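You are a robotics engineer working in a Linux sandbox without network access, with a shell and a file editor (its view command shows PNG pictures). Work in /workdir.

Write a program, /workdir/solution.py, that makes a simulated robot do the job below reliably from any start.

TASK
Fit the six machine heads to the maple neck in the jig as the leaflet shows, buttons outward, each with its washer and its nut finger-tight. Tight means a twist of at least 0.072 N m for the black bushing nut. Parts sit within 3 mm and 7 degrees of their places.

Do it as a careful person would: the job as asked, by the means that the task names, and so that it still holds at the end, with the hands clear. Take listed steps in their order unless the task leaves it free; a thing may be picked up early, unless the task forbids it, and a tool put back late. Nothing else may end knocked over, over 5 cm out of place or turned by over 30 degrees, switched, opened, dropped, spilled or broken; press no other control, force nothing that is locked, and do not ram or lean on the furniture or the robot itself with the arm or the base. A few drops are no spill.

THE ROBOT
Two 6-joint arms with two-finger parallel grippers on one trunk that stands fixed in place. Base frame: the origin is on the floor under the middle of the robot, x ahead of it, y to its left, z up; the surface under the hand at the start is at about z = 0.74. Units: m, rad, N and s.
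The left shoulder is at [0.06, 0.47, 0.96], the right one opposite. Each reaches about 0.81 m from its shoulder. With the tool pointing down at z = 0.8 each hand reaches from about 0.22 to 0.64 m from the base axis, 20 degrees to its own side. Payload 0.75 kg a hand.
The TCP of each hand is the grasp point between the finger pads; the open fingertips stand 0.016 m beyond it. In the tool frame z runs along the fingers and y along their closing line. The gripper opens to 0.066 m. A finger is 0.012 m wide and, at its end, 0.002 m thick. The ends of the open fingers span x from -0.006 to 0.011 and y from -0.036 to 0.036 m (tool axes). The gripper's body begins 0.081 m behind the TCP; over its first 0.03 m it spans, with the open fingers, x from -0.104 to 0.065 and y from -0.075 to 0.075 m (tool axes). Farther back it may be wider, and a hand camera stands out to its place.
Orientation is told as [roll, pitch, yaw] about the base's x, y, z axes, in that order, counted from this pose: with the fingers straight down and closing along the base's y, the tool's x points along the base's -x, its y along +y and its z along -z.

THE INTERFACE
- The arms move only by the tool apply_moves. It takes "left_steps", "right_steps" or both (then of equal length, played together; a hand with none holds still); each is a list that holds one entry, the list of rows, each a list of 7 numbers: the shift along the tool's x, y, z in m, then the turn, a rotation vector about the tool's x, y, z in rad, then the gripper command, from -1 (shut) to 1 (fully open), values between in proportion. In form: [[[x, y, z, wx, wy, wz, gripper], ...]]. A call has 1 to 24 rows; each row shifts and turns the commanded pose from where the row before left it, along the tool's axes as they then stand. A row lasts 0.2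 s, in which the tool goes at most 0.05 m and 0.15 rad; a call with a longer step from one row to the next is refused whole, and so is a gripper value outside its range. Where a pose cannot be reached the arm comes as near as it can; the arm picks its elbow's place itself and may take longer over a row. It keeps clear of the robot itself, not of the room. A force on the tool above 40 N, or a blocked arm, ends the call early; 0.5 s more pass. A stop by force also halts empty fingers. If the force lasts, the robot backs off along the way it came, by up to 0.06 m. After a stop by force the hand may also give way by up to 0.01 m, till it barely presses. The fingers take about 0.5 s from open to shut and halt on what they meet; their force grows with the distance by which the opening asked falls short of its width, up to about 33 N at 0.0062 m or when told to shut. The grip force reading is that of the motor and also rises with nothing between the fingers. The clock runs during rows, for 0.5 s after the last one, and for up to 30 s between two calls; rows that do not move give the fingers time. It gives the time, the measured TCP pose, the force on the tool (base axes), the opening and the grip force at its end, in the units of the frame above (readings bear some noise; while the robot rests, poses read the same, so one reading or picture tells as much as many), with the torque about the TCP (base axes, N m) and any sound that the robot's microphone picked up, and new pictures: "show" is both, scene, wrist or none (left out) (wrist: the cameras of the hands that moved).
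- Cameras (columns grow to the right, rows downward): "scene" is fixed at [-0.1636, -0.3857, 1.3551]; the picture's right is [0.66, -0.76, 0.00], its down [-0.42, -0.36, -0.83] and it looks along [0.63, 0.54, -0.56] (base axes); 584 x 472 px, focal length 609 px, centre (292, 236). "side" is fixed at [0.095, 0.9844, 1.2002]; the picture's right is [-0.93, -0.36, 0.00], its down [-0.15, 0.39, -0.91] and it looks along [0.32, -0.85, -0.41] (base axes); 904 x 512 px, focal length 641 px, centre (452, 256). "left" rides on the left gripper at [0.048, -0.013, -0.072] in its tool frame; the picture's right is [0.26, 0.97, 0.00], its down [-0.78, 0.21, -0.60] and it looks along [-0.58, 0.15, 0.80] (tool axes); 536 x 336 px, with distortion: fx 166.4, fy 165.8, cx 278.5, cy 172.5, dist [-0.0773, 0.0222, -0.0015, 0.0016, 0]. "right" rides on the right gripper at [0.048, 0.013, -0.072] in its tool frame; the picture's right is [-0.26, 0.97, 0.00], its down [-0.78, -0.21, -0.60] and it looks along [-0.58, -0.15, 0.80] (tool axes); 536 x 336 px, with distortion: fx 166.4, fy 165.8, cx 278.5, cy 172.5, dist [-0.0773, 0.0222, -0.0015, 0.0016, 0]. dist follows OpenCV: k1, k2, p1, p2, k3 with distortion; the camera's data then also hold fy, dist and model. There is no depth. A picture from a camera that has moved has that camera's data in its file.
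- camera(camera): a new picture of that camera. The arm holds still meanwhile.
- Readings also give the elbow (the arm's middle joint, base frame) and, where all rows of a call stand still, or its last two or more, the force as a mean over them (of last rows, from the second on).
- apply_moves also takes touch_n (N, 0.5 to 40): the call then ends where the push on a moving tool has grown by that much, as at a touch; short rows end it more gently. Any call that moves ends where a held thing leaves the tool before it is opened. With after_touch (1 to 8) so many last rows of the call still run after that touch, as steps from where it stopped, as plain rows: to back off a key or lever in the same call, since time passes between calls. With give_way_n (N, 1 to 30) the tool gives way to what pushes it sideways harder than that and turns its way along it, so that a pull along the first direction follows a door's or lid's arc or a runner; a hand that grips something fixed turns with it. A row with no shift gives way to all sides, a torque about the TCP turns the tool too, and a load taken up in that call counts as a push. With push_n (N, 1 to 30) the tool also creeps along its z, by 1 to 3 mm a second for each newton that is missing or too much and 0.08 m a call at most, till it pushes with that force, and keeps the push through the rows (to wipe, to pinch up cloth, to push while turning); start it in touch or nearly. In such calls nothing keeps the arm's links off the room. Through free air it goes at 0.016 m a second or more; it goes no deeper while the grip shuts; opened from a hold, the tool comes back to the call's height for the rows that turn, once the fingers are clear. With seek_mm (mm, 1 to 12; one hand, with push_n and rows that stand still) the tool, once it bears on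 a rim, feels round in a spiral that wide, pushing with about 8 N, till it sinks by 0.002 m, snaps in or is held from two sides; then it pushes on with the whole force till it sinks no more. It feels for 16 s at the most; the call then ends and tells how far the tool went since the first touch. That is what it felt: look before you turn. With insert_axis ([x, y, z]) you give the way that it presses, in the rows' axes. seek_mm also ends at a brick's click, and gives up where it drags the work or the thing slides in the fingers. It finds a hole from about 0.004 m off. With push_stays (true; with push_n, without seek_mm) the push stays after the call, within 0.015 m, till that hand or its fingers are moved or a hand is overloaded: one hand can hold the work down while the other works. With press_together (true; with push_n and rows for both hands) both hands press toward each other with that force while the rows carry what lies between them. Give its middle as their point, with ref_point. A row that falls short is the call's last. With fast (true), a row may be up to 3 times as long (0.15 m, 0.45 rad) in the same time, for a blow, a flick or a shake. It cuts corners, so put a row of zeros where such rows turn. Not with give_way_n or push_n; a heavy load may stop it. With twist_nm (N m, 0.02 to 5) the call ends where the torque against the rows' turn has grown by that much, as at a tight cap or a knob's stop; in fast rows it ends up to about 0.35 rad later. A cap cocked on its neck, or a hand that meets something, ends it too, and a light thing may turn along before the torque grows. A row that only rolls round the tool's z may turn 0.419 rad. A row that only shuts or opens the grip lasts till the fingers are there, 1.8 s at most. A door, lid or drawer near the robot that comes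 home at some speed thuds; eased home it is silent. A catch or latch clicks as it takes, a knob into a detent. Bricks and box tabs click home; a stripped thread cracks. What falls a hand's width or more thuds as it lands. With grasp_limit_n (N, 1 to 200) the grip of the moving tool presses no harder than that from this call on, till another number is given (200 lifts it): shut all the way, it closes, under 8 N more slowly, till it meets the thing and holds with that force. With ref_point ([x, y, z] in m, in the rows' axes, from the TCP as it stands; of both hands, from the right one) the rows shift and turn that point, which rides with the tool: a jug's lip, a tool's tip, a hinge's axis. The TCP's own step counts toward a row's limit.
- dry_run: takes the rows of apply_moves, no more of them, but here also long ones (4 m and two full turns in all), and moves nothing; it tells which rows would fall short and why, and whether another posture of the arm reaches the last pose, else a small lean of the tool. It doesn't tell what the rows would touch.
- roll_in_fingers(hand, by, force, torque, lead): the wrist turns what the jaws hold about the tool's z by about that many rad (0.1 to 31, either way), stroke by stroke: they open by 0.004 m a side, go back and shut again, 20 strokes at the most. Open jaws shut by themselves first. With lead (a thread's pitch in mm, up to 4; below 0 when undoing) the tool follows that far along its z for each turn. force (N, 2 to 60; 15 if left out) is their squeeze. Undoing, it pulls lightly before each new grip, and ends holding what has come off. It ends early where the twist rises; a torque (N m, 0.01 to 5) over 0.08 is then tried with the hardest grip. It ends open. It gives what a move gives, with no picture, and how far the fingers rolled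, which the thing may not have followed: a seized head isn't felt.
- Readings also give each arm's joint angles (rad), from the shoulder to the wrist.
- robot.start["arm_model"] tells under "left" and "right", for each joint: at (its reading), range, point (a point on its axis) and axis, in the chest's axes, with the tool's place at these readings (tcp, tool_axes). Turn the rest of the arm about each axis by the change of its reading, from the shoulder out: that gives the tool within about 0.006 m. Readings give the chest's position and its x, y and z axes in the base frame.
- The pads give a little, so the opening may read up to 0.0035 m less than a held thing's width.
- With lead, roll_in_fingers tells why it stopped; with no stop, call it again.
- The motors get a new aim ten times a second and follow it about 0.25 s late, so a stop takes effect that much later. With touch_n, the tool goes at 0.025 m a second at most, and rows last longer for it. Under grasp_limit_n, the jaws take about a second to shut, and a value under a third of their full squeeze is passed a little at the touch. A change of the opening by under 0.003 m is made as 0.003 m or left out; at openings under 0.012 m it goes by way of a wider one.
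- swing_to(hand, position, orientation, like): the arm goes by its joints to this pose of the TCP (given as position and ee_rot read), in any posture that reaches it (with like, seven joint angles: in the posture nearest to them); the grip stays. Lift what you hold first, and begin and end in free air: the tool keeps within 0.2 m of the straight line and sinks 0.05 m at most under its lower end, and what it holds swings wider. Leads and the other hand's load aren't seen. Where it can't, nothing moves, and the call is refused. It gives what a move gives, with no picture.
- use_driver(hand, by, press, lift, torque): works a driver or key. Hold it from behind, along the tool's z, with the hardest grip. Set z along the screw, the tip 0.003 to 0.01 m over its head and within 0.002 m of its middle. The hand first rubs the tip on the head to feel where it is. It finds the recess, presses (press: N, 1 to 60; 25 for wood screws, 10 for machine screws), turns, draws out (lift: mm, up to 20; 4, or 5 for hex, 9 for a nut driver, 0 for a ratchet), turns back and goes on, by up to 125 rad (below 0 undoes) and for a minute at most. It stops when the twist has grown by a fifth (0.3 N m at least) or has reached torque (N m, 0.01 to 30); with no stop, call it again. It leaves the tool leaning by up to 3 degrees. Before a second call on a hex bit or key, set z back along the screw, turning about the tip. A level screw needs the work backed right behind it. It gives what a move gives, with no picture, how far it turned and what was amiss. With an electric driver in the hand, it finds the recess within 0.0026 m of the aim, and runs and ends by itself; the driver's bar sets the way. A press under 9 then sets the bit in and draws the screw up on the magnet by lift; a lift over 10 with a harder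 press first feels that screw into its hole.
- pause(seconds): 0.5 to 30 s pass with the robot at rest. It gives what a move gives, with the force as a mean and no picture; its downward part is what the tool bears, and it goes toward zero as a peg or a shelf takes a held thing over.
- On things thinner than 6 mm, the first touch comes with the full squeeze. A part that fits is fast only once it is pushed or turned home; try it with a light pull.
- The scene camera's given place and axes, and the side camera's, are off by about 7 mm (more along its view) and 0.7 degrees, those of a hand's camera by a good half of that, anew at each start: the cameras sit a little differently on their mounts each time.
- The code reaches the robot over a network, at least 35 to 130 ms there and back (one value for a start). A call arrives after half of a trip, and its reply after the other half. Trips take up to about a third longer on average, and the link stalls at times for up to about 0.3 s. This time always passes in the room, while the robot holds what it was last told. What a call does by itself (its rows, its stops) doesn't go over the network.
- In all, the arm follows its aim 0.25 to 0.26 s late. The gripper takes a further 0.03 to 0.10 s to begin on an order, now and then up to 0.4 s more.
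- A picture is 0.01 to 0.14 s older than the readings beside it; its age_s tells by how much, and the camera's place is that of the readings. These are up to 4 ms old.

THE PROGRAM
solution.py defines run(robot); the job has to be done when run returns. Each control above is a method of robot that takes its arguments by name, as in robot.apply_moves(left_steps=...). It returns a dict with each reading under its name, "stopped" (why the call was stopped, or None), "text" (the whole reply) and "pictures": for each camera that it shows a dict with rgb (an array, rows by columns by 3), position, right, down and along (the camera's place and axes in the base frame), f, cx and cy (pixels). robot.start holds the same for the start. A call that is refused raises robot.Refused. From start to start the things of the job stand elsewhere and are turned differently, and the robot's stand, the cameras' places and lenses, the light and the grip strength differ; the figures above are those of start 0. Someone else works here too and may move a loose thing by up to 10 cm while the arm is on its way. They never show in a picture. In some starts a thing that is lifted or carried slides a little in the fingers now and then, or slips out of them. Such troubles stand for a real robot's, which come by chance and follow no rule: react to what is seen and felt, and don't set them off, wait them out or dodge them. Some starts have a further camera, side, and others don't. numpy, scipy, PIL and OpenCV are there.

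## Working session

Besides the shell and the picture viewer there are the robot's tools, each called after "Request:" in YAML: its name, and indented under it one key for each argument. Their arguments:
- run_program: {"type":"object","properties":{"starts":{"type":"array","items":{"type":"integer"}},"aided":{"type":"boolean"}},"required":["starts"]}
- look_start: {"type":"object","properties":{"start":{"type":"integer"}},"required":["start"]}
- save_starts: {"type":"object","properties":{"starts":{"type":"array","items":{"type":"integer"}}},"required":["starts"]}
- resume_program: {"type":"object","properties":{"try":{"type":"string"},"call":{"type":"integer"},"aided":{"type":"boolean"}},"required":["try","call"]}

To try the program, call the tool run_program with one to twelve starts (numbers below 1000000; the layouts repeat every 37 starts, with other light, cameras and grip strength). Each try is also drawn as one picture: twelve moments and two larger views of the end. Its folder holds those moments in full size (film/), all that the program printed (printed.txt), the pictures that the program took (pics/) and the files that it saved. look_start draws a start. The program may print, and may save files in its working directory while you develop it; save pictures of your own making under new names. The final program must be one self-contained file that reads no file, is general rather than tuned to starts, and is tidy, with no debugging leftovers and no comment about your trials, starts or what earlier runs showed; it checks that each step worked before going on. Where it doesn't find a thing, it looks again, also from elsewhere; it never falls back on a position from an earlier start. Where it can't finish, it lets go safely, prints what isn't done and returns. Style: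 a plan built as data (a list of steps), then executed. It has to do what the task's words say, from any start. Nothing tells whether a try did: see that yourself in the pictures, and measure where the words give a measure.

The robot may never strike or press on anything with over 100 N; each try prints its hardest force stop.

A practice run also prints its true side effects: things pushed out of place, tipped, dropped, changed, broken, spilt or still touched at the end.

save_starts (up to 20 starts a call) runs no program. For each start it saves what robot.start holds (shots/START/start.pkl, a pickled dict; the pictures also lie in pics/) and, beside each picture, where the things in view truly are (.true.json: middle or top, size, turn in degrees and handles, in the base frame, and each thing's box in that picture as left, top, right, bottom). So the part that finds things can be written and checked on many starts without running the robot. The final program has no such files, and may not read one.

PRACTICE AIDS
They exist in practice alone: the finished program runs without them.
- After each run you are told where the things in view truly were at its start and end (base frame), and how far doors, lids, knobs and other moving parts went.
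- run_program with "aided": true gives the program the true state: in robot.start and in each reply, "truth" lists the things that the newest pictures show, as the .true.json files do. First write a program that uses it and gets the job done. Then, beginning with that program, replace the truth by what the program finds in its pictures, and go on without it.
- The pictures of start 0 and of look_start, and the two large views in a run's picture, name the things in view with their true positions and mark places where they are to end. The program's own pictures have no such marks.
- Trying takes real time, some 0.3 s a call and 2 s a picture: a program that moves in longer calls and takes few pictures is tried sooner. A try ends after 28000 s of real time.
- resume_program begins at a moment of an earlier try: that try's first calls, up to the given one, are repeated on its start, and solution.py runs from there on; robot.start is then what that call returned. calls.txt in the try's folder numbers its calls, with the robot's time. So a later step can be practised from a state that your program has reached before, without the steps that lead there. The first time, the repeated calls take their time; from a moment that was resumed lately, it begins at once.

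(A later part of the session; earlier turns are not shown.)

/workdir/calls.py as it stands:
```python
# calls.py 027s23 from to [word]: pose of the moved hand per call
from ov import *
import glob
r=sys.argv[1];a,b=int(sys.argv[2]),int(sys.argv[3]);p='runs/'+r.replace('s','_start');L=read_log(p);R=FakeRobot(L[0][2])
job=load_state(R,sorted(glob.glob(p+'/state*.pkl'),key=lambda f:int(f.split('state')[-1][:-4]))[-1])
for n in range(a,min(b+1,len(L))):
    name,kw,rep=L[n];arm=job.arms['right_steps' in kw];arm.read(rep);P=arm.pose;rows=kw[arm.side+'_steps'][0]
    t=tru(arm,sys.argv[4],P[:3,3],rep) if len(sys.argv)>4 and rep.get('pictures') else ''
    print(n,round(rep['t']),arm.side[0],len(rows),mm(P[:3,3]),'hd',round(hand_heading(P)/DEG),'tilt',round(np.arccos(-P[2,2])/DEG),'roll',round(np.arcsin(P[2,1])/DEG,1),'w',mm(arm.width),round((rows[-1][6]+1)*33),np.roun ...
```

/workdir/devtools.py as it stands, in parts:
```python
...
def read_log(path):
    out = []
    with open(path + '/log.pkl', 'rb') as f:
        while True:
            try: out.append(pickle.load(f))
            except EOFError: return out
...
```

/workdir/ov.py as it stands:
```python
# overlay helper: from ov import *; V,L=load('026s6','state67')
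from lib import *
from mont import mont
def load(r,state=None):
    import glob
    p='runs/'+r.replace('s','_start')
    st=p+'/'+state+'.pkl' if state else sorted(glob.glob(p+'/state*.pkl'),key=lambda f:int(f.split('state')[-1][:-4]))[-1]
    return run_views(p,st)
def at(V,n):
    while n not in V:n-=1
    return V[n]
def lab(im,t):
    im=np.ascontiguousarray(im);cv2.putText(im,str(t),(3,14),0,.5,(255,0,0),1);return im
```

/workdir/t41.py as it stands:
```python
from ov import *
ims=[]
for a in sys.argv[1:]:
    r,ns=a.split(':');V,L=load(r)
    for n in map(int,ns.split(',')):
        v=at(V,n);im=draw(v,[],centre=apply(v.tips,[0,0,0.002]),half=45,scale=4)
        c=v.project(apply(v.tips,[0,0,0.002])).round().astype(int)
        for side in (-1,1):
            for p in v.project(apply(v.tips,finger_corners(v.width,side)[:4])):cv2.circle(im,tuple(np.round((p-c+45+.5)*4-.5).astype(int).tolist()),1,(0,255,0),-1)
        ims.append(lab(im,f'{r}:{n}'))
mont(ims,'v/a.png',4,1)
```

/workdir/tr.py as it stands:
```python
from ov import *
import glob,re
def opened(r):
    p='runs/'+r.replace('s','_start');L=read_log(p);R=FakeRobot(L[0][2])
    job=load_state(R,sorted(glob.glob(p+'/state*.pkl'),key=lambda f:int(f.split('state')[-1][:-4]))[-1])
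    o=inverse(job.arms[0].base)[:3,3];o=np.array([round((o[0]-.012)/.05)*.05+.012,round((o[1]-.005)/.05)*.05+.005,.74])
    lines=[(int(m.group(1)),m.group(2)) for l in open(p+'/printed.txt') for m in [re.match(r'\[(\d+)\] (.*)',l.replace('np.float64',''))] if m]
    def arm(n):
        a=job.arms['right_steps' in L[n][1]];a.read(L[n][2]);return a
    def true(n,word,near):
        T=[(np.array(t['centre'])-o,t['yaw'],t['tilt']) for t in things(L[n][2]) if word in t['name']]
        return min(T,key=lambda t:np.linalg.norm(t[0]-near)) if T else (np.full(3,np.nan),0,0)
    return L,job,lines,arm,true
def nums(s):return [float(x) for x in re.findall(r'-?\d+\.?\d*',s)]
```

View /workdir/v/a.png

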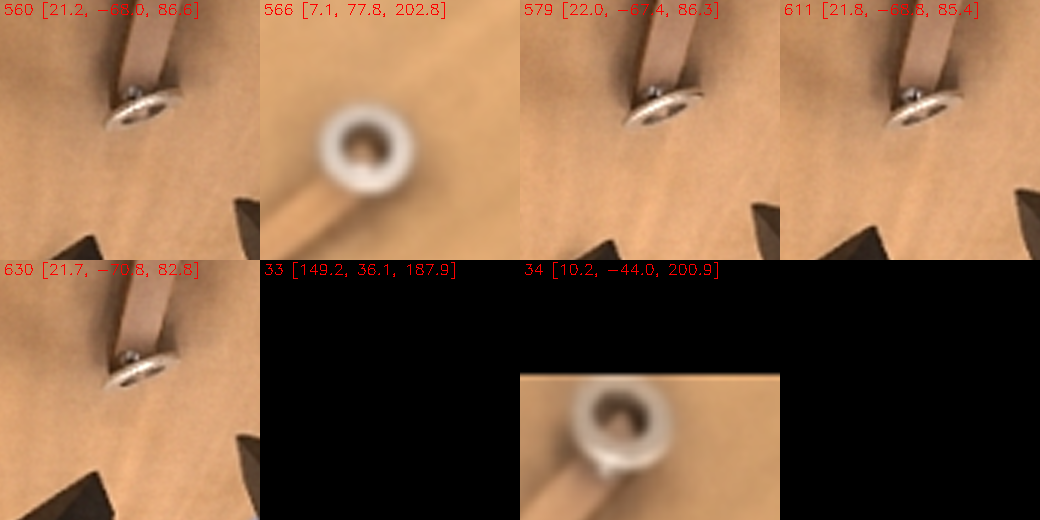

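```bash
cd /workdir; cat > t86.py <<'E'
from tr import *
import glob,re
for p in sorted(glob.glob('runs/02[78]_start*')):
    L=read_log(p);out=[]
    for n,(name,kw,rep) in enumerate(L):
        if rep.get('stopped'):
            side='right' if 'right_steps' in kw else 'left'
            out.append(f"{n}:{re.sub(r'stopped in row .*?: ','',rep['stopped'])[:22]}|w{round(L[n-1][2][side+'_gripper_width']*1e3)}>{round(rep[side+'_gripper_width']*1e3)}")
    if out:print(p[5:],' '.join(out)[:420])
E
python3 t86.py; cat fake.py | head -60; cat smoke.sh
```

```text
027_start11 437:the held thing left th|w15>0 882:the force on the tool |w13>13 985:the force on the tool |w13>13 986:the force on the tool |w13>13 1102:the force on the tool |w24>25 1104:the force on the tool |w24>25 1106:the force on the tool |w24>25 1111:the force on the tool |w24>25 1119:the force on the tool |w24>25
027_start12 360:the held thing left th|w51>0 384:the held thing left th|w53>0 601:the held thing left th|w16>0
027_start20 442:the held thing left th|w16>0 523:the held thing left th|w16>0 536:the held thing left th|w16>0 574:the held thing left th|w16>0
027_start22 160:the force on the tool |w66>66
027_start23 374:the force on the tool |w43>43 376:the force on the tool |w43>43 377:the force on the tool |w43>43 378:the force on the tool |w43>43 380:the force on the tool |w43>43 381:the force on the tool |w43>43 382:the arm was blocked; t|w43>43 383:the arm was blocked; t|w43>43 384:the arm was blocked; t|w43>43
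027_start25 464:the held thing left th|w26>0 491:the held thing left th|w16>0
027_start27 385:the held thing left th|w27>0
027_start31 1186:the held thing left th|w13>0 1191:the held thing left th|w16>0 1195:the held thing left th|w16>0 1203:the held thing left th|w16>0 1212:the held thing left th|w15>0 1217:the held thing left th|w16>0 1222:the held thing left th|w16>0 1230:the held thing left th|w15>0
028_start11 301:the held thing left th|w8>0
028_start17 376:the held thing left th|w16>0 403:the held thing left th|w16>8 411:the held thing left th|w8>0
028_start22 343:the held thing left th|w16>0 470:the held thing left th|w16>1
028_start23 622:the held thing left th|w16>0
028_start25 337:the force on the tool |w26>64 558:the held thing left th|w16>0
028_start27 371:the held thing left th|w16>0 509:the held thing left th|w16>0 564:the held thing left th|w16>11 574:the force on the tool |w10>9 576:the force on the tool |w8>9
028_start3 415:the held thing left th|w16>8 423:the force on the tool |w8>8 425:the arm was blocked; t|w8>8 427:the arm was blocked; t|w8>8
028_start31 76:the held thing left th|w8>0
028_start36 367:the held thing left th|w16>0 432:the held thing left th|w16>5 440:the force on the tool |w5>5 441:the held thing left th|w5>0
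"""control-flow smoke test with an ideal robot and ideal perception"""
import lib
from lib import *
from scipy.spatial.transform import Rotation
S=pickle.load(open('shots/0/start.pkl','rb'))
class Fake:
    class Refused(Exception):pass
    def __init__(s):
        s.start=S;s.arms={k:Arm(FakeRobot(S),k) for k in('left','right')};s.cmd={k:a.forward(a.q+a.lead) for k,a in s.arms.items()};s.last=dict(S);s.t=0;s.n=0;s.pics=0;s.want=.013
    def apply_moves(s,show=None,grasp_limit_n=None,**kw):
        r=dict(s.last);r['stopped']=None;r['pictures']={};s.n+=1
        for k,a in s.arms.items():
            rows=kw.get(k+'_steps')
            if rows:
                assert 1<=len(rows[0])<=24;before=s.cmd[k][2,3]
                for row in rows[0]:
                    assert np.linalg.norm(row[:3])<=.05 and np.linalg.norm(row[3:6])<=.15 and -1<=row[6]<=1,row
                    s.cmd[k]=s.cmd[k]@twist(np.array(row[:6]))
                s.t+=.2*len(rows[0])+.6
                aim=a.backward(s.cmd[k]);aim=a.q+wrap(aim-a.q);J=s.job.arms[k=='right'];d,f=J.dead_band(a.q);q=np.clip(a.q,aim-d-f,aim-d+f)
                g=sys._getframe()
                while g:
                    if g.f_code.co_name=='touch_down':
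                        p=J.pose_at(q);z=g.f_locals['goal'][2,3]
                        if p[2,3]<z:q=J.joints_for(shifted(p,(z-p[2,3])*UP))
                    if g.f_code.co_name in('start_nut','tighten_nut') and any(k in g.f_locals for k in('where','widths')):
                        p=J.pose_at(q);z=J.pose[2,3]
                        if p[2,3]<z and z<.05:q=J.joints_for(shifted(p,(z-p[2,3])*UP))
                    g=g.f_back
                a.q=q;T=a.forward(a.q)
                r[k+'_position']=T[:3,3].tolist();r[k+'_ee_rot']=Rotation.from_matrix(T[:3,:3]@FINGERS_DOWN).as_euler('xyz').tolist()
                q=np.zeros(7);q[JOINTS]=a.q;r[k+'_joint angles']=q.tolist();w=(row[6]+1)/2*.066
                r[k+'_gripper_width']=w if w>0 else s.width()
                if show:r['pictures'][k]=S['pictures'][k];s.pics+=1
        s.last=r;return r
    def width(s):
        f=sys._getframe()
        while f:
            n=f.f_code.co_name
            if n=='pick_up':s.want=f.f_locals['grip'].width
            if n=='grasp_neck':s.want=.045
            if n=='tighten_nut':
                L=f.f_locals;return .0132+.001*(L['nut'].place[2]<.0403 and 'end' in L and L['here']>L['start'])
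            f=f.f_back
        return s.want
def fake_job(jig,neck,parts):
    R=Fake();lib.ROBOT[0]=R;j=R.job=Job(R)
    for a in j.arms:a.base=frame([-jig[0],-jig[1],-.74])
    lib.fit_part=lambda views,part,*a,**k:Part(part.kind,part.pose,1.0,part.floor)
    lib.seek=lambda view,part,*a,**k:(1.,part.pose)
    lib.fit_plate=lambda *a,**k:None
    lib.fit_neck=lambda v,pose,s:Part(NECK,pose,1.)
    lib.likeness=lambda v,p,h:-np.linalg.norm(p.place-(v.tips@j.hand[2])[:3,3])
    lib.spot_neck=lambda *a:(1.,neck if j.neck is None else frame(j.neck.place*[1,1,0],rot_z(j.neck.yaw)))
    lib.find_parts=lambda *a:list(j.loose or parts)
    return R,j
def drive(R,j,plan,extra=None):
    at=lib.attempt
    def attempt(job,what,*a):
        print('==',what,R.n,round(R.t),R.pics,round(time.process_time()))
#!/bin/bash
# plays the logged replies of a run's beginning into solution.py
mkdir -p /tmp/smoke; cd /tmp/smoke; python3 - <<PY
import runpy,pickle
def read_log(path):
    out=[]
    with open(path+'/log.pkl','rb') as f:
        while len(out)<${2:-70}:
            try: out.append(pickle.load(f))
            except EOFError: break
    return out
class R:
    class Refused(Exception):pass
    def __init__(s):s.L=read_log('/workdir/runs/${1:-010_start0}');s.start=s.L[0][2];s.n=0
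    def apply_moves(s,**kw):
        s.k=getattr(s,'k',0)+1
        if s.k>400:raise SystemExit('enough')
        if not kw.get('show'):return dict(s.L[s.n][2],stopped=None)
        side='left' if 'left_steps' in kw else 'right'
        while True:
            s.n+=1
            if s.n>=len(s.L):raise SystemExit('end of log')
            if side in (s.L[s.n][2].get('pictures') or {}):return s.L[s.n][2]
runpy.run_path('/workdir/solution.py')['run'](R())
PY
```

```bash
cd /workdir; python3 t81.py washer 028s25 027s20 | cut -c1-150; python3 t81.py nut 028s25 | cut -c1-150; python3 calls.py 028s25 326 337; python3 t41.py 028s25:334,360 027s20:440,534 >/dev/null
```

```text
8s25 335 r t 30 z -0.2 low 1.6 1.7 roll 0.1 0.2 w 0.0 [25.5, 63.6] F 5 held [7.1, -0.5] e -4.7 the fingers missed the washer
8s25 361 r t 30 z -0.2 low 1.8 1.5 roll 0.0 -0.2 w 0.0 [26.7, 65.7] F 1 held [6.2, 0.6] e -3.4 the fingers missed the washer
8s25 389 r t 30 z -0.5 low 2.1 2.0 roll 0.2 0.2 w 15.6 [15.6, 15.6] F 10 held [5.4, 1.9] e -4.3 ok
8s25 435 l t 36 z -0.0 low 0.4 0.5 roll 0.4 0.1 w 15.9 [15.9, 15.9] F 11 held [5.2, -0.5] e -5.2 ok
8s25 470 l t 25 z -1.0 low 0.1 0.1 roll 0.1 -0.1 w 15.6 [15.6, 15.6] F 12 held [5.9, -1.0] e -4.3 ok
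8s25 527 r t 25 z -0.1 low 1.5 1.5 roll 0.4 0.4 w 15.6 [15.6, 15.6] F 11 held [5.5, -0.2] e -3.8 ok
8s25 554 l t 24 z -0.1 low 0.2 0.4 roll 0.0 0.0 w 15.6 [15.6, 15.6] F 11 held [4.5, -0.5] e -4.0 the left arm was stopped on its wa
8s25 579 l t 24 z -0.3 low 0.6 0.4 roll 0.1 0.0 w 15.6 [15.6, 15.6] F 12 held [4.6, -1.1] e -4.5 ok
8s25 614 r t 6 z 0.1 low 0.7 0.7 roll -0.1 -0.2 w 15.9 [15.6, 15.6] F 11 held [3.2, 0.1] e -6.5 ok
8s25 635 l t 18 z 0.0 low 0.3 0.4 roll -0.1 -0.1 w 15.9 [15.6, 15.6] F 10 held [5.6, 0.4] e -5.1 ok
7s20 317 r t 0 z -0.3 low -0.3 -0.2 roll -0.0 -0.1 w 15.9 [15.9, 15.9] F 10 held [0.8, 3.7] e -5.0 ok
7s20 347 l t 7 z -0.9 low 1.7 1.7 roll -0.4 0.1 w 15.9 [15.9, 15.9] F 10 held [4.1, -2.8] e -5.0 ok
7s20 377 l t 0 z 0.1 low 1.5 1.4 roll -0.1 -0.2 w 17.0 [16.9, 16.9] F 10 held [2.1, -0.0] e -5.5 ok
7s20 400 l t 6 z -0.6 low 1.6 1.5 roll -0.0 0.1 w 15.9 [15.9, 15.9] F 10 held [3.5, -1.3] e -4.3 ok
7s20 429 l t 12 z -1.6 low 1.1 1.7 roll 0.1 0.8 w 12.3 [27.0, 66.0] F 4 held [0.4, -4.9] e -6.3 the fingers missed the washer
7s20 441 l t 11 z -0.6 low 1.0 1.2 roll 0.0 0.4 w 15.7 [0.0, 0.0] F 10 held [1.0, -2.2] e -6.1 the washer slipped out of the fing
7s20 465 r t 6 z 3.4 low 0.0 -0.2 roll -0.4 0.1 w 15.9 [15.9, 15.9] F 10 held [6.1, 0.5] e -4.8 ok
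7s20 484 r t 0 z 0.0 low -0.1 -0.3 roll 0.1 -0.0 w 15.9 [15.9, 15.9] F 10 held [2.3, 1.6] e -1.9 ok
7s20 521 l t 12 z -0.9 low 1.3 1.2 roll 0.0 0.2 w 15.7 [15.7, 0.0] F 10 held [2.8, -0.6] e -4.9 the left arm was stopped on its wa
7s20 535 l t 12 z -1.2 low 1.2 1.3 roll 0.1 0.4 w 15.7 [0.0, 0.0] F 10 held [1.0, -3.0] e -6.2 the washer slipped out of the fing
7s20 573 l t 12 z -0.9 low 1.2 1.2 roll 0.1 0.1 w 15.7 [0.0, 0.0] F 10 held [2.3, 0.2] e -5.3 the washer slipped out of the fing
7s20 607 l t 12 z -0.8 low 1.0 1.1 roll 0.0 0.3 w 15.9 [15.7, 15.7] F 10 held [2.4, -0.3] e -7.0 ok
8s25 685 r t 36 z -0.2 low 1.2 1.3 roll 0.2 0.4 w 13.5 [13.2, 13.2] F 18 held [5.9, 0.6] e -4.0 ok
8s25 966 l t 36 z 0.2 low 0.3 0.4 roll 0.0 -0.0 w 13.5 [13.2, 13.2] F 19 held [5.4, 0.2] e -4.1 ok
8s25 1298 l t 30 z -0.0 low 0.3 0.1 roll 0.2 0.0 w 13.5 [13.2, 13.2] F 19 held [4.9, -0.2] e -4.0 ok
8s25 1412 r t 24 z 0.0 low 1.4 1.4 roll 0.2 0.3 w 13.5 [13.2, 13.2] F 19 held [4.2, -0.6] e -3.3 ok
8s25 1540 l t 30 z -0.4 low 0.2 0.2 roll -0.2 -0.2 w 13.2 [13.2, 13.2] F 20 held [4.6, -0.5] e -3.4 ok
326 759 r 1 [-78.9, -13.0, 6.7] hd 15 tilt 29 roll 0.2 w 27.6 27 [-0.1  1.6  1. ]    
327 760 r 1 [-78.0, -11.4, 7.6] hd 15 tilt 30 roll 0.5 w 27.6 27 [ 0.2  1.5 -0.8]    
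328 761 r 3 [-77.9, -11.9, 4.2] hd 15 tilt 30 roll 0.2 w 27.3 27 [-0.3 -2.3 -0.6]    
329 762 r 2 [-77.8, -11.7, 4.2] hd 15 tilt 30 roll 0.4 w 27.6 27 [-0.3 -4.  -2.4] P   
330 763 r 2 [-79.9, -13.5, 6.6] hd 15 tilt 30 roll -0.1 w 27.6 27 [-0.4  3.1 -0.4]    
331 764 r 1 [-79.9, -12.3, 5.3] hd 15 tilt 30 roll -0.0 w 27.6 27 [-0.1 -1.9  0. ]    
332 765 r 1 [-78.4, -12.6, 6.1] hd 15 tilt 30 roll -0.2 w 27.6 27 [-0.4 -1.1  0.1]    
333 766 r 2 [-77.9, -10.9, 4.1] hd 15 tilt 30 roll -0.0 w 27.3 27 [ 0.2 -3.  -0.1]    
334 767 r 2 [-77.7, -10.7, 4.1] hd 15 tilt 30 roll 0.1 w 27.3 27 [-0.4 -5.4 -1.7] P   
335 769 r 1 [-81.2, -5.5, 4.2] hd 16 tilt 30 roll 0.2 w 0.0 0 [ 0.2 -4.7 -1.9]    
336 770 r 1 [-77.5, -14.2, 4.3] hd 15 tilt 30 roll -1.0 w 25.5 27 [ 0.3 -7.1 -2.5]    
337 771 r 6 [-73.6, -19.2, 5.4] hd 16 tilt 30 roll -2.0 w 63.6 66 [ 0.3  1.1 -0.4]  stopped in row 2 (right hand): the force on the tool passed its limit at 40 N (the reading  
```

View /workdir/v/a.png

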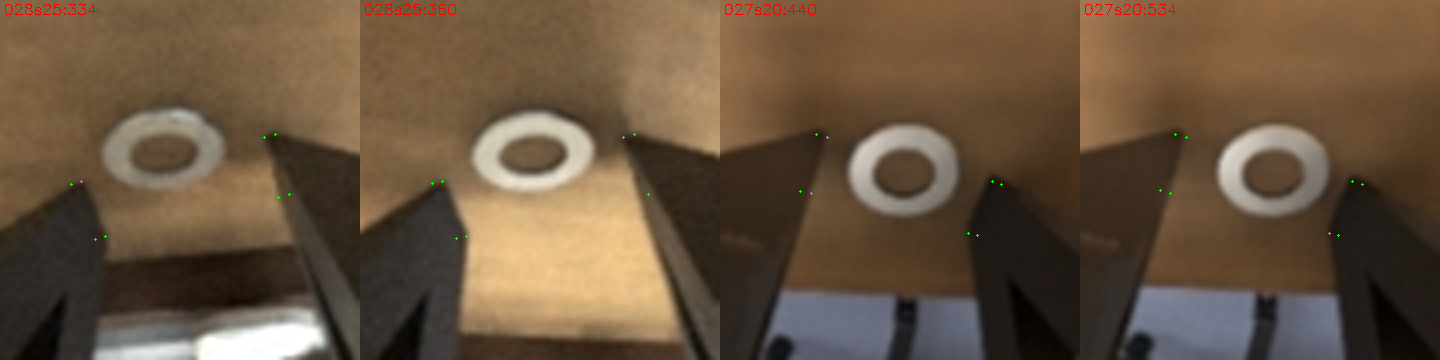

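```bash
cd /workdir && wc -l src/*.py exp.py devtools.py && cat src/a_base.py src/b_arm.py
```

```text
   110 src/a_base.py
   290 src/b_arm.py
   229 src/c_view.py
   278 src/d_parts.py
    86 src/d_partsneck.py
   127 src/e_cell.py
   216 src/f_plan.py
   403 src/g_job.py
   171 src/h_neck.py
   160 src/i_posts.py
    52 src/j_run.py
    27 exp.py
    88 devtools.py
  2237 total
"""Fit six machine heads, the neck, six washers and six nuts in the jig.

Lengths are in metres and angles in radians. Places are given in the jig's frame: its origin lies on the
bench under the middle of the white plate, x points away from the robot, y toward the heel rest, z up.
"""
import functools
import itertools
from collections import Counter, namedtuple
from dataclasses import dataclass

import cv2
import numpy as np
from scipy.ndimage import gaussian_filter1d, map_coordinates

MM = 1e-3
DEG = np.pi / 180
UP = np.array([0.0, 0.0, 1.0])
BENCH_Z = 0.74


class Setback(Exception):
    """A step did not work out; it may be tried again."""


# ---------------------------------------------------------------------------------------------- geometry

def rot(vector):
    return cv2.Rodrigues(np.asarray(vector, float))[0]


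def rotvec(matrix):
    skew = np.array([matrix[2, 1] - matrix[1, 2], matrix[0, 2] - matrix[2, 0], matrix[1, 0] - matrix[0, 1]]) / 2
    sine, cosine = np.linalg.norm(skew), (np.trace(matrix) - 1) / 2
    if cosine < -0.99:
        return cv2.Rodrigues(np.ascontiguousarray(matrix))[0].ravel()
    return skew if sine < 1e-12 else skew * np.arctan2(sine, cosine) / sine


def rot_y(angle):
    c, s = np.cos(angle), np.sin(angle)
    return np.array([[c, 0, s], [0, 1.0, 0], [-s, 0, c]])


def rot_z(angle):
    c, s = np.cos(angle), np.sin(angle)
    return np.array([[c, -s, 0], [s, c, 0], [0, 0, 1.0]])


def frame(place=(0, 0, 0), axes=None):
    pose = np.eye(4)
    pose[:3, 3] = place
    if axes is not None:
        pose[:3, :3] = axes
    return pose


def inverse(pose):
    return frame(-pose[:3, :3].T @ pose[:3, 3], pose[:3, :3].T)


def apply(pose, points):
    return np.asarray(points, float) @ pose[:3, :3].T + pose[:3, 3]


def twist(six):
    return frame(six[:3], rot(six[3:6]))


def untwist(pose):
    return np.r_[pose[:3, 3], rotvec(pose[:3, :3])]


def shifted(pose, by):
    return frame(pose[:3, 3] + by, pose[:3, :3])


def between(a, b, share):
    turn = rotvec(a[:3, :3].T @ b[:3, :3])
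    return frame(a[:3, 3] + share * (b[:3, 3] - a[:3, 3]), a[:3, :3] @ rot(share * turn))


def wrap(angle, period=2 * np.pi):
    return (angle + period / 2) % period - period / 2


def unit(vector):
    return vector / np.linalg.norm(vector, axis=-1, keepdims=True)


def heading_of(vector):
    return np.arctan2(vector[1], vector[0])


def along(heading):
    return np.array([np.cos(heading), np.sin(heading), 0.0])


def spiral(radius, turns=3):
    """Level offsets that wind outward to `radius`, eight to a turn."""
    return np.array([radius * (0.1 + 0.9 * share) * along(2 * np.pi * turns * share) for share in np.linspace(0, 1, 8 * turns)])


FINGERS_DOWN = np.diag([-1.0, 1.0, -1.0])


def hand_axes(heading, tilt=0.0):
    """Tool axes with a level closing line and the fingers leaning by `tilt` toward `heading`."""
    return rot_z(heading) @ rot_y(-tilt) @ FINGERS_DOWN


# -------------------------------------------------------------------------------------------------- arms

JOINTS = [0, 1, 3, 4, 5, 6]
UPPER_ARM, FOREARM, WRIST_TO_TCP = np.array([0.05955, 0.0, 0.3]), 0.3, 0.1997
TCP_TO_TIPS = frame([3.3 * MM, 0, 15.7 * MM])
FULL_OPENING = 0.066
LOWEST = np.array([-3.0, -1.7, 0.33, -2.9, -1.75, -2.98])
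HIGHEST = np.array([3.0, 1.195, 2.9, 2.9, 2.12, 2.98])
NOTICED = np.array([1.0, 2.0, 2.5, 2.0, 2.0, 2.0]) * 1e-3      # joint steps below this count as standing still
STIFFNESS = np.array([165.0, 165.0, 165.0, 40.0, 40.0, 40.0])  # N m per rad of lead
SHOULDER = np.arange(6) == 1
BENT = 0.62                                                    # with a straighter elbow, readings may be millimetres off


def wrist_reach(q):
    return abs(0.306 * np.sin(q[1] + 0.196) + FOREARM * np.sin(q[1] + q[2]))


class Arm:
    """One arm: its kinematics, its calibration and closed-loop moves of the point between its fingertips."""

    def __init__(self, robot, side):
        self.robot, self.side = robot, side
        mirror = 1.0 if side == "left" else -1.0
        self.signs = np.array([-mirror, 1, 1, -mirror, 1, -mirror])
        self.shoulder = np.array(robot.start["arm_model"][side]["point"][1]) + robot.start["chest position"]
        view, right = unit(np.array([-0.5765, 0.1532 * mirror, 0.8026])), np.array([0.2568 * mirror, 0.9665, 0])
        right = unit(right - view * (right @ view))
        self.mount = frame([0.048, -0.013 * mirror, -0.072], np.array([right, np.cross(view, right), view]).T)
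        self.errors = np.zeros(18)                  # joint zeros, camera mount, shoulder
        self.base = frame([0, 0, -BENCH_Z])         # from the robot's base frame to the jig's
        self.opening, self.load = FULL_OPENING, 0.0
        self.read(robot.start)
        self.lead = self.dead_band(self.q)[0]       # how far the motors' aim is ahead of the readings

    # Kinematics of the readings, in the robot's base frame.

    def forward(self, q, jacobian=False):
        q = q * self.signs
        waist = rot_z(q[0])
        elbow = self.shoulder + waist @ rot_y(q[1]) @ UPPER_ARM
        forearm = waist @ rot_y(q[1] + q[2])
        wrist = elbow + forearm[:, 2] * FOREARM
        rolled = forearm @ rot_z(q[3])
        axes = rolled @ rot_y(q[4]) @ rot_z(q[5])
        tcp = wrist + axes[:, 2] * WRIST_TO_TCP
        if not jacobian:
            return frame(tcp, axes)
        pins = np.array([UP, waist[:, 1], waist[:, 1], forearm[:, 2], rolled[:, 1], axes[:, 2]]) * self.signs[:, None]
        levers = tcp - np.array([self.shoulder, self.shoulder, elbow, wrist, wrist, wrist])
        return np.vstack([np.cross(pins, levers).T, pins.T])

    def backward(self, tcp):
        wrist = tcp[:3, 3] - tcp[:3, 2] * WRIST_TO_TCP - self.shoulder
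        upper, crook = np.linalg.norm(UPPER_ARM), np.arctan2(UPPER_ARM[0], UPPER_ARM[2])
        cosine = (wrist @ wrist - upper ** 2 - FOREARM ** 2) / (2 * upper * FOREARM)
        if abs(cosine) > 1:
            return None
        bend, waist = np.arccos(cosine), heading_of(wrist)
        lift = (np.arctan2(np.hypot(*wrist[:2]), wrist[2]) - crook
                - np.arctan2(FOREARM * np.sin(bend), upper + FOREARM * cosine))
        rest = (rot_z(waist) @ rot_y(lift + bend + crook)).T @ tcp[:3, :3]
        return self.signs * [waist, lift, bend + crook, np.arctan2(rest[1, 2], rest[0, 2]),
                             np.arccos(np.clip(rest[2, 2], -1, 1)), np.arctan2(rest[2, 1], -rest[2, 0])]

    def read(self, reply):
        self.reply = reply
        roll, pitch, yaw = reply[self.side + "_ee_rot"]
        axes = rot_z(yaw) @ rot_y(pitch) @ rot([roll, 0, 0]) @ FINGERS_DOWN
        q = np.array(reply[self.side + "_joint angles"])[JOINTS]
        rough = self.forward(q)
        miss = np.r_[reply[self.side + "_position"] - rough[:3, 3], rotvec(axes @ rough[:3, :3].T)]
        weights = np.array([10, 10, 10, 1, 1, 1.0])
        system = np.vstack([self.forward(q, True) * weights[:, None], np.eye(6)])
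        self.q = q + np.linalg.lstsq(system, np.r_[miss * weights, np.zeros(6)], rcond=None)[0]
        self.width = reply[self.side + "_gripper_width"]

    # Calibrated poses, in the jig's frame.

    def footing(self, errors):
        return frame(self.shoulder) @ twist(errors[12:]) @ frame(-self.shoulder)

    def camera_pose(self, q, errors, base):
        return base @ self.footing(errors) @ self.forward(q + errors[:6]) @ self.mount @ twist(errors[6:12])

    def pose_at(self, q):
        return self.base @ self.footing(self.errors) @ self.forward(q + self.errors[:6]) @ TCP_TO_TIPS

    @property
    def pose(self):
        return self.pose_at(self.q)

    @property
    def root(self):
        return apply(self.base, self.shoulder)

    def solve(self, pose, slack=0.0):
        """The joint readings that put the fingertips at `pose`, or None where it is out of reach."""
        q = self.backward(inverse(self.base @ self.footing(self.errors)) @ pose @ inverse(TCP_TO_TIPS))
        if q is None:
            return None
        q = wrap(q - self.errors[:6])
        fits = (q >= LOWEST - slack).all() and (q <= HIGHEST + slack).all() and q[4] > 0.12 - slack
        return q if fits else None

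    def joints_for(self, pose):
        q = self.solve(pose, slack=0.025)
        if q is None:
            raise Setback(f"the {self.side} hand does not reach {np.round(pose[:3, 3], 3)}")
        return q

    # Moves.

    def dead_band(self, q):
        """The middle and the half width of the range of leads in which friction holds each joint still."""
        reach, load = wrist_reach(q), self.load
        return (np.array([0, -44 * reach - 2.0 * load, -6 - 0.9 * load, 0, -4, 0]) * 1e-3,
                np.array([2.4, 2.5 + 25 * reach + 0.7 * load, 5.5, 2.6, 3.5, 2.4]) * 1e-3)

    def efforts(self):
        """The torques of the first three motors beyond the arm's own weight, from the force reading."""
        slopes, lever = self.forward(self.q, True), -WRIST_TO_TCP * self.forward(self.q)[:3, 2]
        force = self.reply.get(self.side + "_mean force") if not self.reply.get("stopped") else None
        return (slopes[:3].T + np.cross(slopes[3:].T, lever))[:3] @ (force or self.reply[self.side + "_ft_force"])

    def rows(self, aims):
        grip = 2 * self.opening / FULL_OPENING - 1
        poses = [self.forward(q) for q in [self.q + self.lead, *aims]]
        return [[*map(float, untwist(inverse(a) @ b)), float(grip)] for a, b in zip(poses, poses[1:])]

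    def took(self, reply, aim, free):
        """Take in a reply. In free air the joints' dead bands tell how far the aim can be from the readings."""
        before = self.q
        self.read(reply)
        self.lead = aim - self.q
        (droop, friction), moved = self.dead_band(self.q), self.q - before
        if reply["stopped"]:
            self.lead = droop - np.r_[self.efforts() / STIFFNESS[:3], 0, 0, 0] + self.load * np.array([0, 2.0, 0.9, 0, 0, 0]) * 1e-3
        elif free:
            sliding = np.abs(moved) > 3 * NOTICED
            self.lead += 0.4 * sliding * (droop + friction * np.sign(moved) - self.lead)
            self.lead = np.clip(self.lead, droop - friction - 0.008, droop + friction + 0.008)

    def play(self, aims, free=True, look=False, **options):
        """Send the motors through `aims`, one a row."""
        aims = list(aims)
        while aims:
            batch, aims = aims[:24], aims[24:]
            show = {"show": "wrist"} if look and not aims else {}
            reply = self.robot.apply_moves(**{self.side + "_steps": [self.rows(batch)]}, **show, **options)
            self.took(reply, batch[-1], free)
            if reply["stopped"]:
                break
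        return self.reply["stopped"]

    def line(self, goals, stride, start=None):
        """Joint readings along straight lines through the fingertip poses `goals`."""
        path = [self.q if start is None else start]
        for goal in goals:
            first, start, last = path[-1], self.pose_at(path[-1]), self.joints_for(goal)
            step = untwist(inverse(start) @ goal)
            count = int(np.ceil(max(np.linalg.norm(step[:3]) / stride, np.linalg.norm(step[3:]) / 0.1, 1e-3)))
            for share in np.arange(1, count + 1) / count:
                q = self.solve(between(start, goal, share), slack=0.025)
                path.append(first + share * (last - first) if q is None else q)
        return path[1:]

    def arc(self, end, height):
        """Joint readings on the joints' direct way to `end`, kept above `height`."""
        lever, path = np.abs(end - self.q), []
        count = int(np.ceil(max(lever @ [0.6, 0.5, 0.3, 0.15, 0.15, 0] / 0.045, lever[3:].sum() / 0.13, 1e-3)))
        for q in np.linspace(self.q, end, count + 1)[1:]:
            pose = self.pose_at(q)
            raised = self.solve(shifted(pose, max(0.0, height - pose[2, 3]) * UP))
            path.append(q if raised is None or np.abs(raised - q).max() > 0.8 else raised)
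        return path

    def aims_along(self, path, anchor, force=0.0):
        """Aims that lead from the joint readings `anchor` through `path`, each pushed ahead by the friction to be met.

        With a `force`, the shoulder bears down with it while the other joints are braced to stay on the path.
        """
        droop, friction = self.dead_band(anchor)
        aims, push = [], 1.0 * SHOULDER if force else np.clip((self.q + self.lead - anchor - droop) / friction, -1, 1)
        for q in path:
            moving, (droop, friction) = np.abs(q - anchor) > NOTICED, self.dead_band(q)
            push, anchor = np.where(moving, np.sign(q - anchor), push), np.where(moving, q, anchor)
            aims.append(q + droop + push * friction + self.bracing(q, force))
        return aims

    def bracing(self, q, force):
        return -force * self.forward(q, True)[2] / STIFFNESS if force else 0.0

    def in_rows(self, aims):
        """Keep aims within the joints' ranges and split steps that are too long for one row."""
        rows, last = [], self.q + self.lead
        for aim in aims:
            aim = np.clip(aim, LOWEST - 0.06, HIGHEST + 0.025)
            step = untwist(inverse(self.forward(last)) @ self.forward(aim))
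            count = int(max(np.linalg.norm(step[:3]) / 0.045, np.linalg.norm(step[3:]) / 0.135)) + 1
            rows += list(np.linspace(last, aim, count + 1)[1:])
            last = aim
        return rows

    def follow(self, path, rest=0, anchor=None, force=0.0, **options):
        """Go through the joint readings `path`; a downward `force` lasts up to its end."""
        aims = self.aims_along(path, self.q if anchor is None else anchor, force)
        return self.play(self.in_rows(aims + [aims[-1] - self.bracing(path[-1], force)] * max(rest, int(force > 0))), **options)

    def press(self, force, toward=None, **options):
        """Bear down with `force`, and keep it up; in free air the hand sinks by some millimetres."""
        aims = self.aims_along([self.q] if toward is None else self.line([toward], 0.002), self.q, force)
        return self.play(self.in_rows(aims + aims[-1:]), free=False, **options)

    def move(self, *goals, stride=0.03, **options):
        return self.follow(self.line(goals, stride), **options)

    def hold(self, rows=1, **options):
        return self.play([self.q + self.lead] * rows, **options)

    def settle(self, goal, across=0.6 * MM, height=2.0 * MM, turn=1.0 * DEG, tries=10):
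        """Close in on `goal` until the readings say that the fingertips are there."""
        target = self.joints_for(goal)
        for _ in range(tries):
            pose = self.pose
            miss, askew = goal[:3, 3] - pose[:3, 3], rotvec(goal[:3, :3] @ pose[:3, :3].T)
            if np.hypot(*miss[:2]) < across and abs(miss[2]) < height and np.linalg.norm(askew) < turn:
                return True
            step = self.fewest_joints(target - self.q, across, height, turn)
            droop, friction = self.dead_band(self.q)
            aim = self.q + np.where(step != 0, step + droop + friction * np.sign(step),
                                    np.clip(self.lead, droop - 0.5 * friction, droop + 0.5 * friction))
            stuck = self.q
            self.play(self.in_rows([aim]))
            refused = (step != 0) & ((self.q - stuck) * np.sign(step) < 0.3 * np.abs(step))
            self.lead -= refused * np.sign(step) * 0.3 * friction
        return False

    def fewest_joints(self, miss, across, height, turn):
        """The joint step that best makes up for the joint error `miss`, counting each joint that moves as a risk."""
        weights = 1 / np.array([across, across, height, turn, turn, turn])
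        effect = self.forward(self.q, True) * weights[:, None]
        wanted, scatter = effect @ miss, np.sum((effect * NOTICED) ** 2, axis=0)
        options = []
        for used in itertools.product((False, True), repeat=6):
            used, step = np.array(used), np.zeros(6)
            if used.any():
                part = effect[:, used]
                step[used] = np.linalg.solve(part.T @ part + 200 * np.eye(used.sum()), part.T @ wanted)
                options.append((np.sum((wanted - effect @ step) ** 2) + 0.3 * scatter[used].sum(), step))
        return min(options, key=lambda option: option[0])[1]

    def swoop(self, goal, above, below):
        """From `above` the pose `goal` to `below` it by the shoulder alone, the other joints being lined up first."""
        target = self.joints_for(goal)
        lever = SHOULDER / self.forward(target, True)[2, 1]
        self.move(self.pose_at(target + above * lever), stride=0.004)
        for _ in range(6):
            if self.settle(self.pose_at(np.where(SHOULDER, self.q, target)), 0.5 * MM, 1.2 * MM, 1.5 * DEG, tries=1):
                break
        droop, friction = self.dead_band(self.q)
        still = self.q + np.clip(self.lead, droop - 0.3 * friction, droop + 0.3 * friction)
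        self.play([np.where(SHOULDER, q + droop + friction, still) for q in np.linspace(self.q, target - below * lever, 5)[1:]], free=False)

    def stir(self, goal, point, offsets, force=0.0):
        """Bear toward `goal` and slide `point` through level `offsets`, with the two joints of the stiff shoulder held still."""
        target = self.joints_for(goal)
        slopes = self.forward(target, True)
        slopes[:3] += np.cross(slopes[3:].T, point - apply(goal, -TCP_TO_TIPS[:3, 3])).T
        effect = (slopes / np.array([MM, MM, MM, 0.1, 0.1, 0.02])[:, None])[:, 2:]
        wanted = np.c_[offsets @ self.base[:3, :3] / MM, np.zeros((len(offsets), 3))]
        steps = np.linalg.solve(effect.T @ effect + 20 * np.eye(4), effect.T @ wanted.T).T
        self.follow([target + np.r_[0, 0, step] for step in steps], free=False, anchor=target, force=force)

    def grip(self, opening, force=None, **options):
        self.opening = opening
        if force:
            options["grasp_limit_n"] = force
        self.hold(free=False, **options)
        return self.width

    def look(self):
        """A picture from the hand's camera, taken at rest."""
        self.hold(2, free=False, look=True)
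        return self.seen()

    def seen(self):
        return View(self.reply["pictures"][self.side], self)
```

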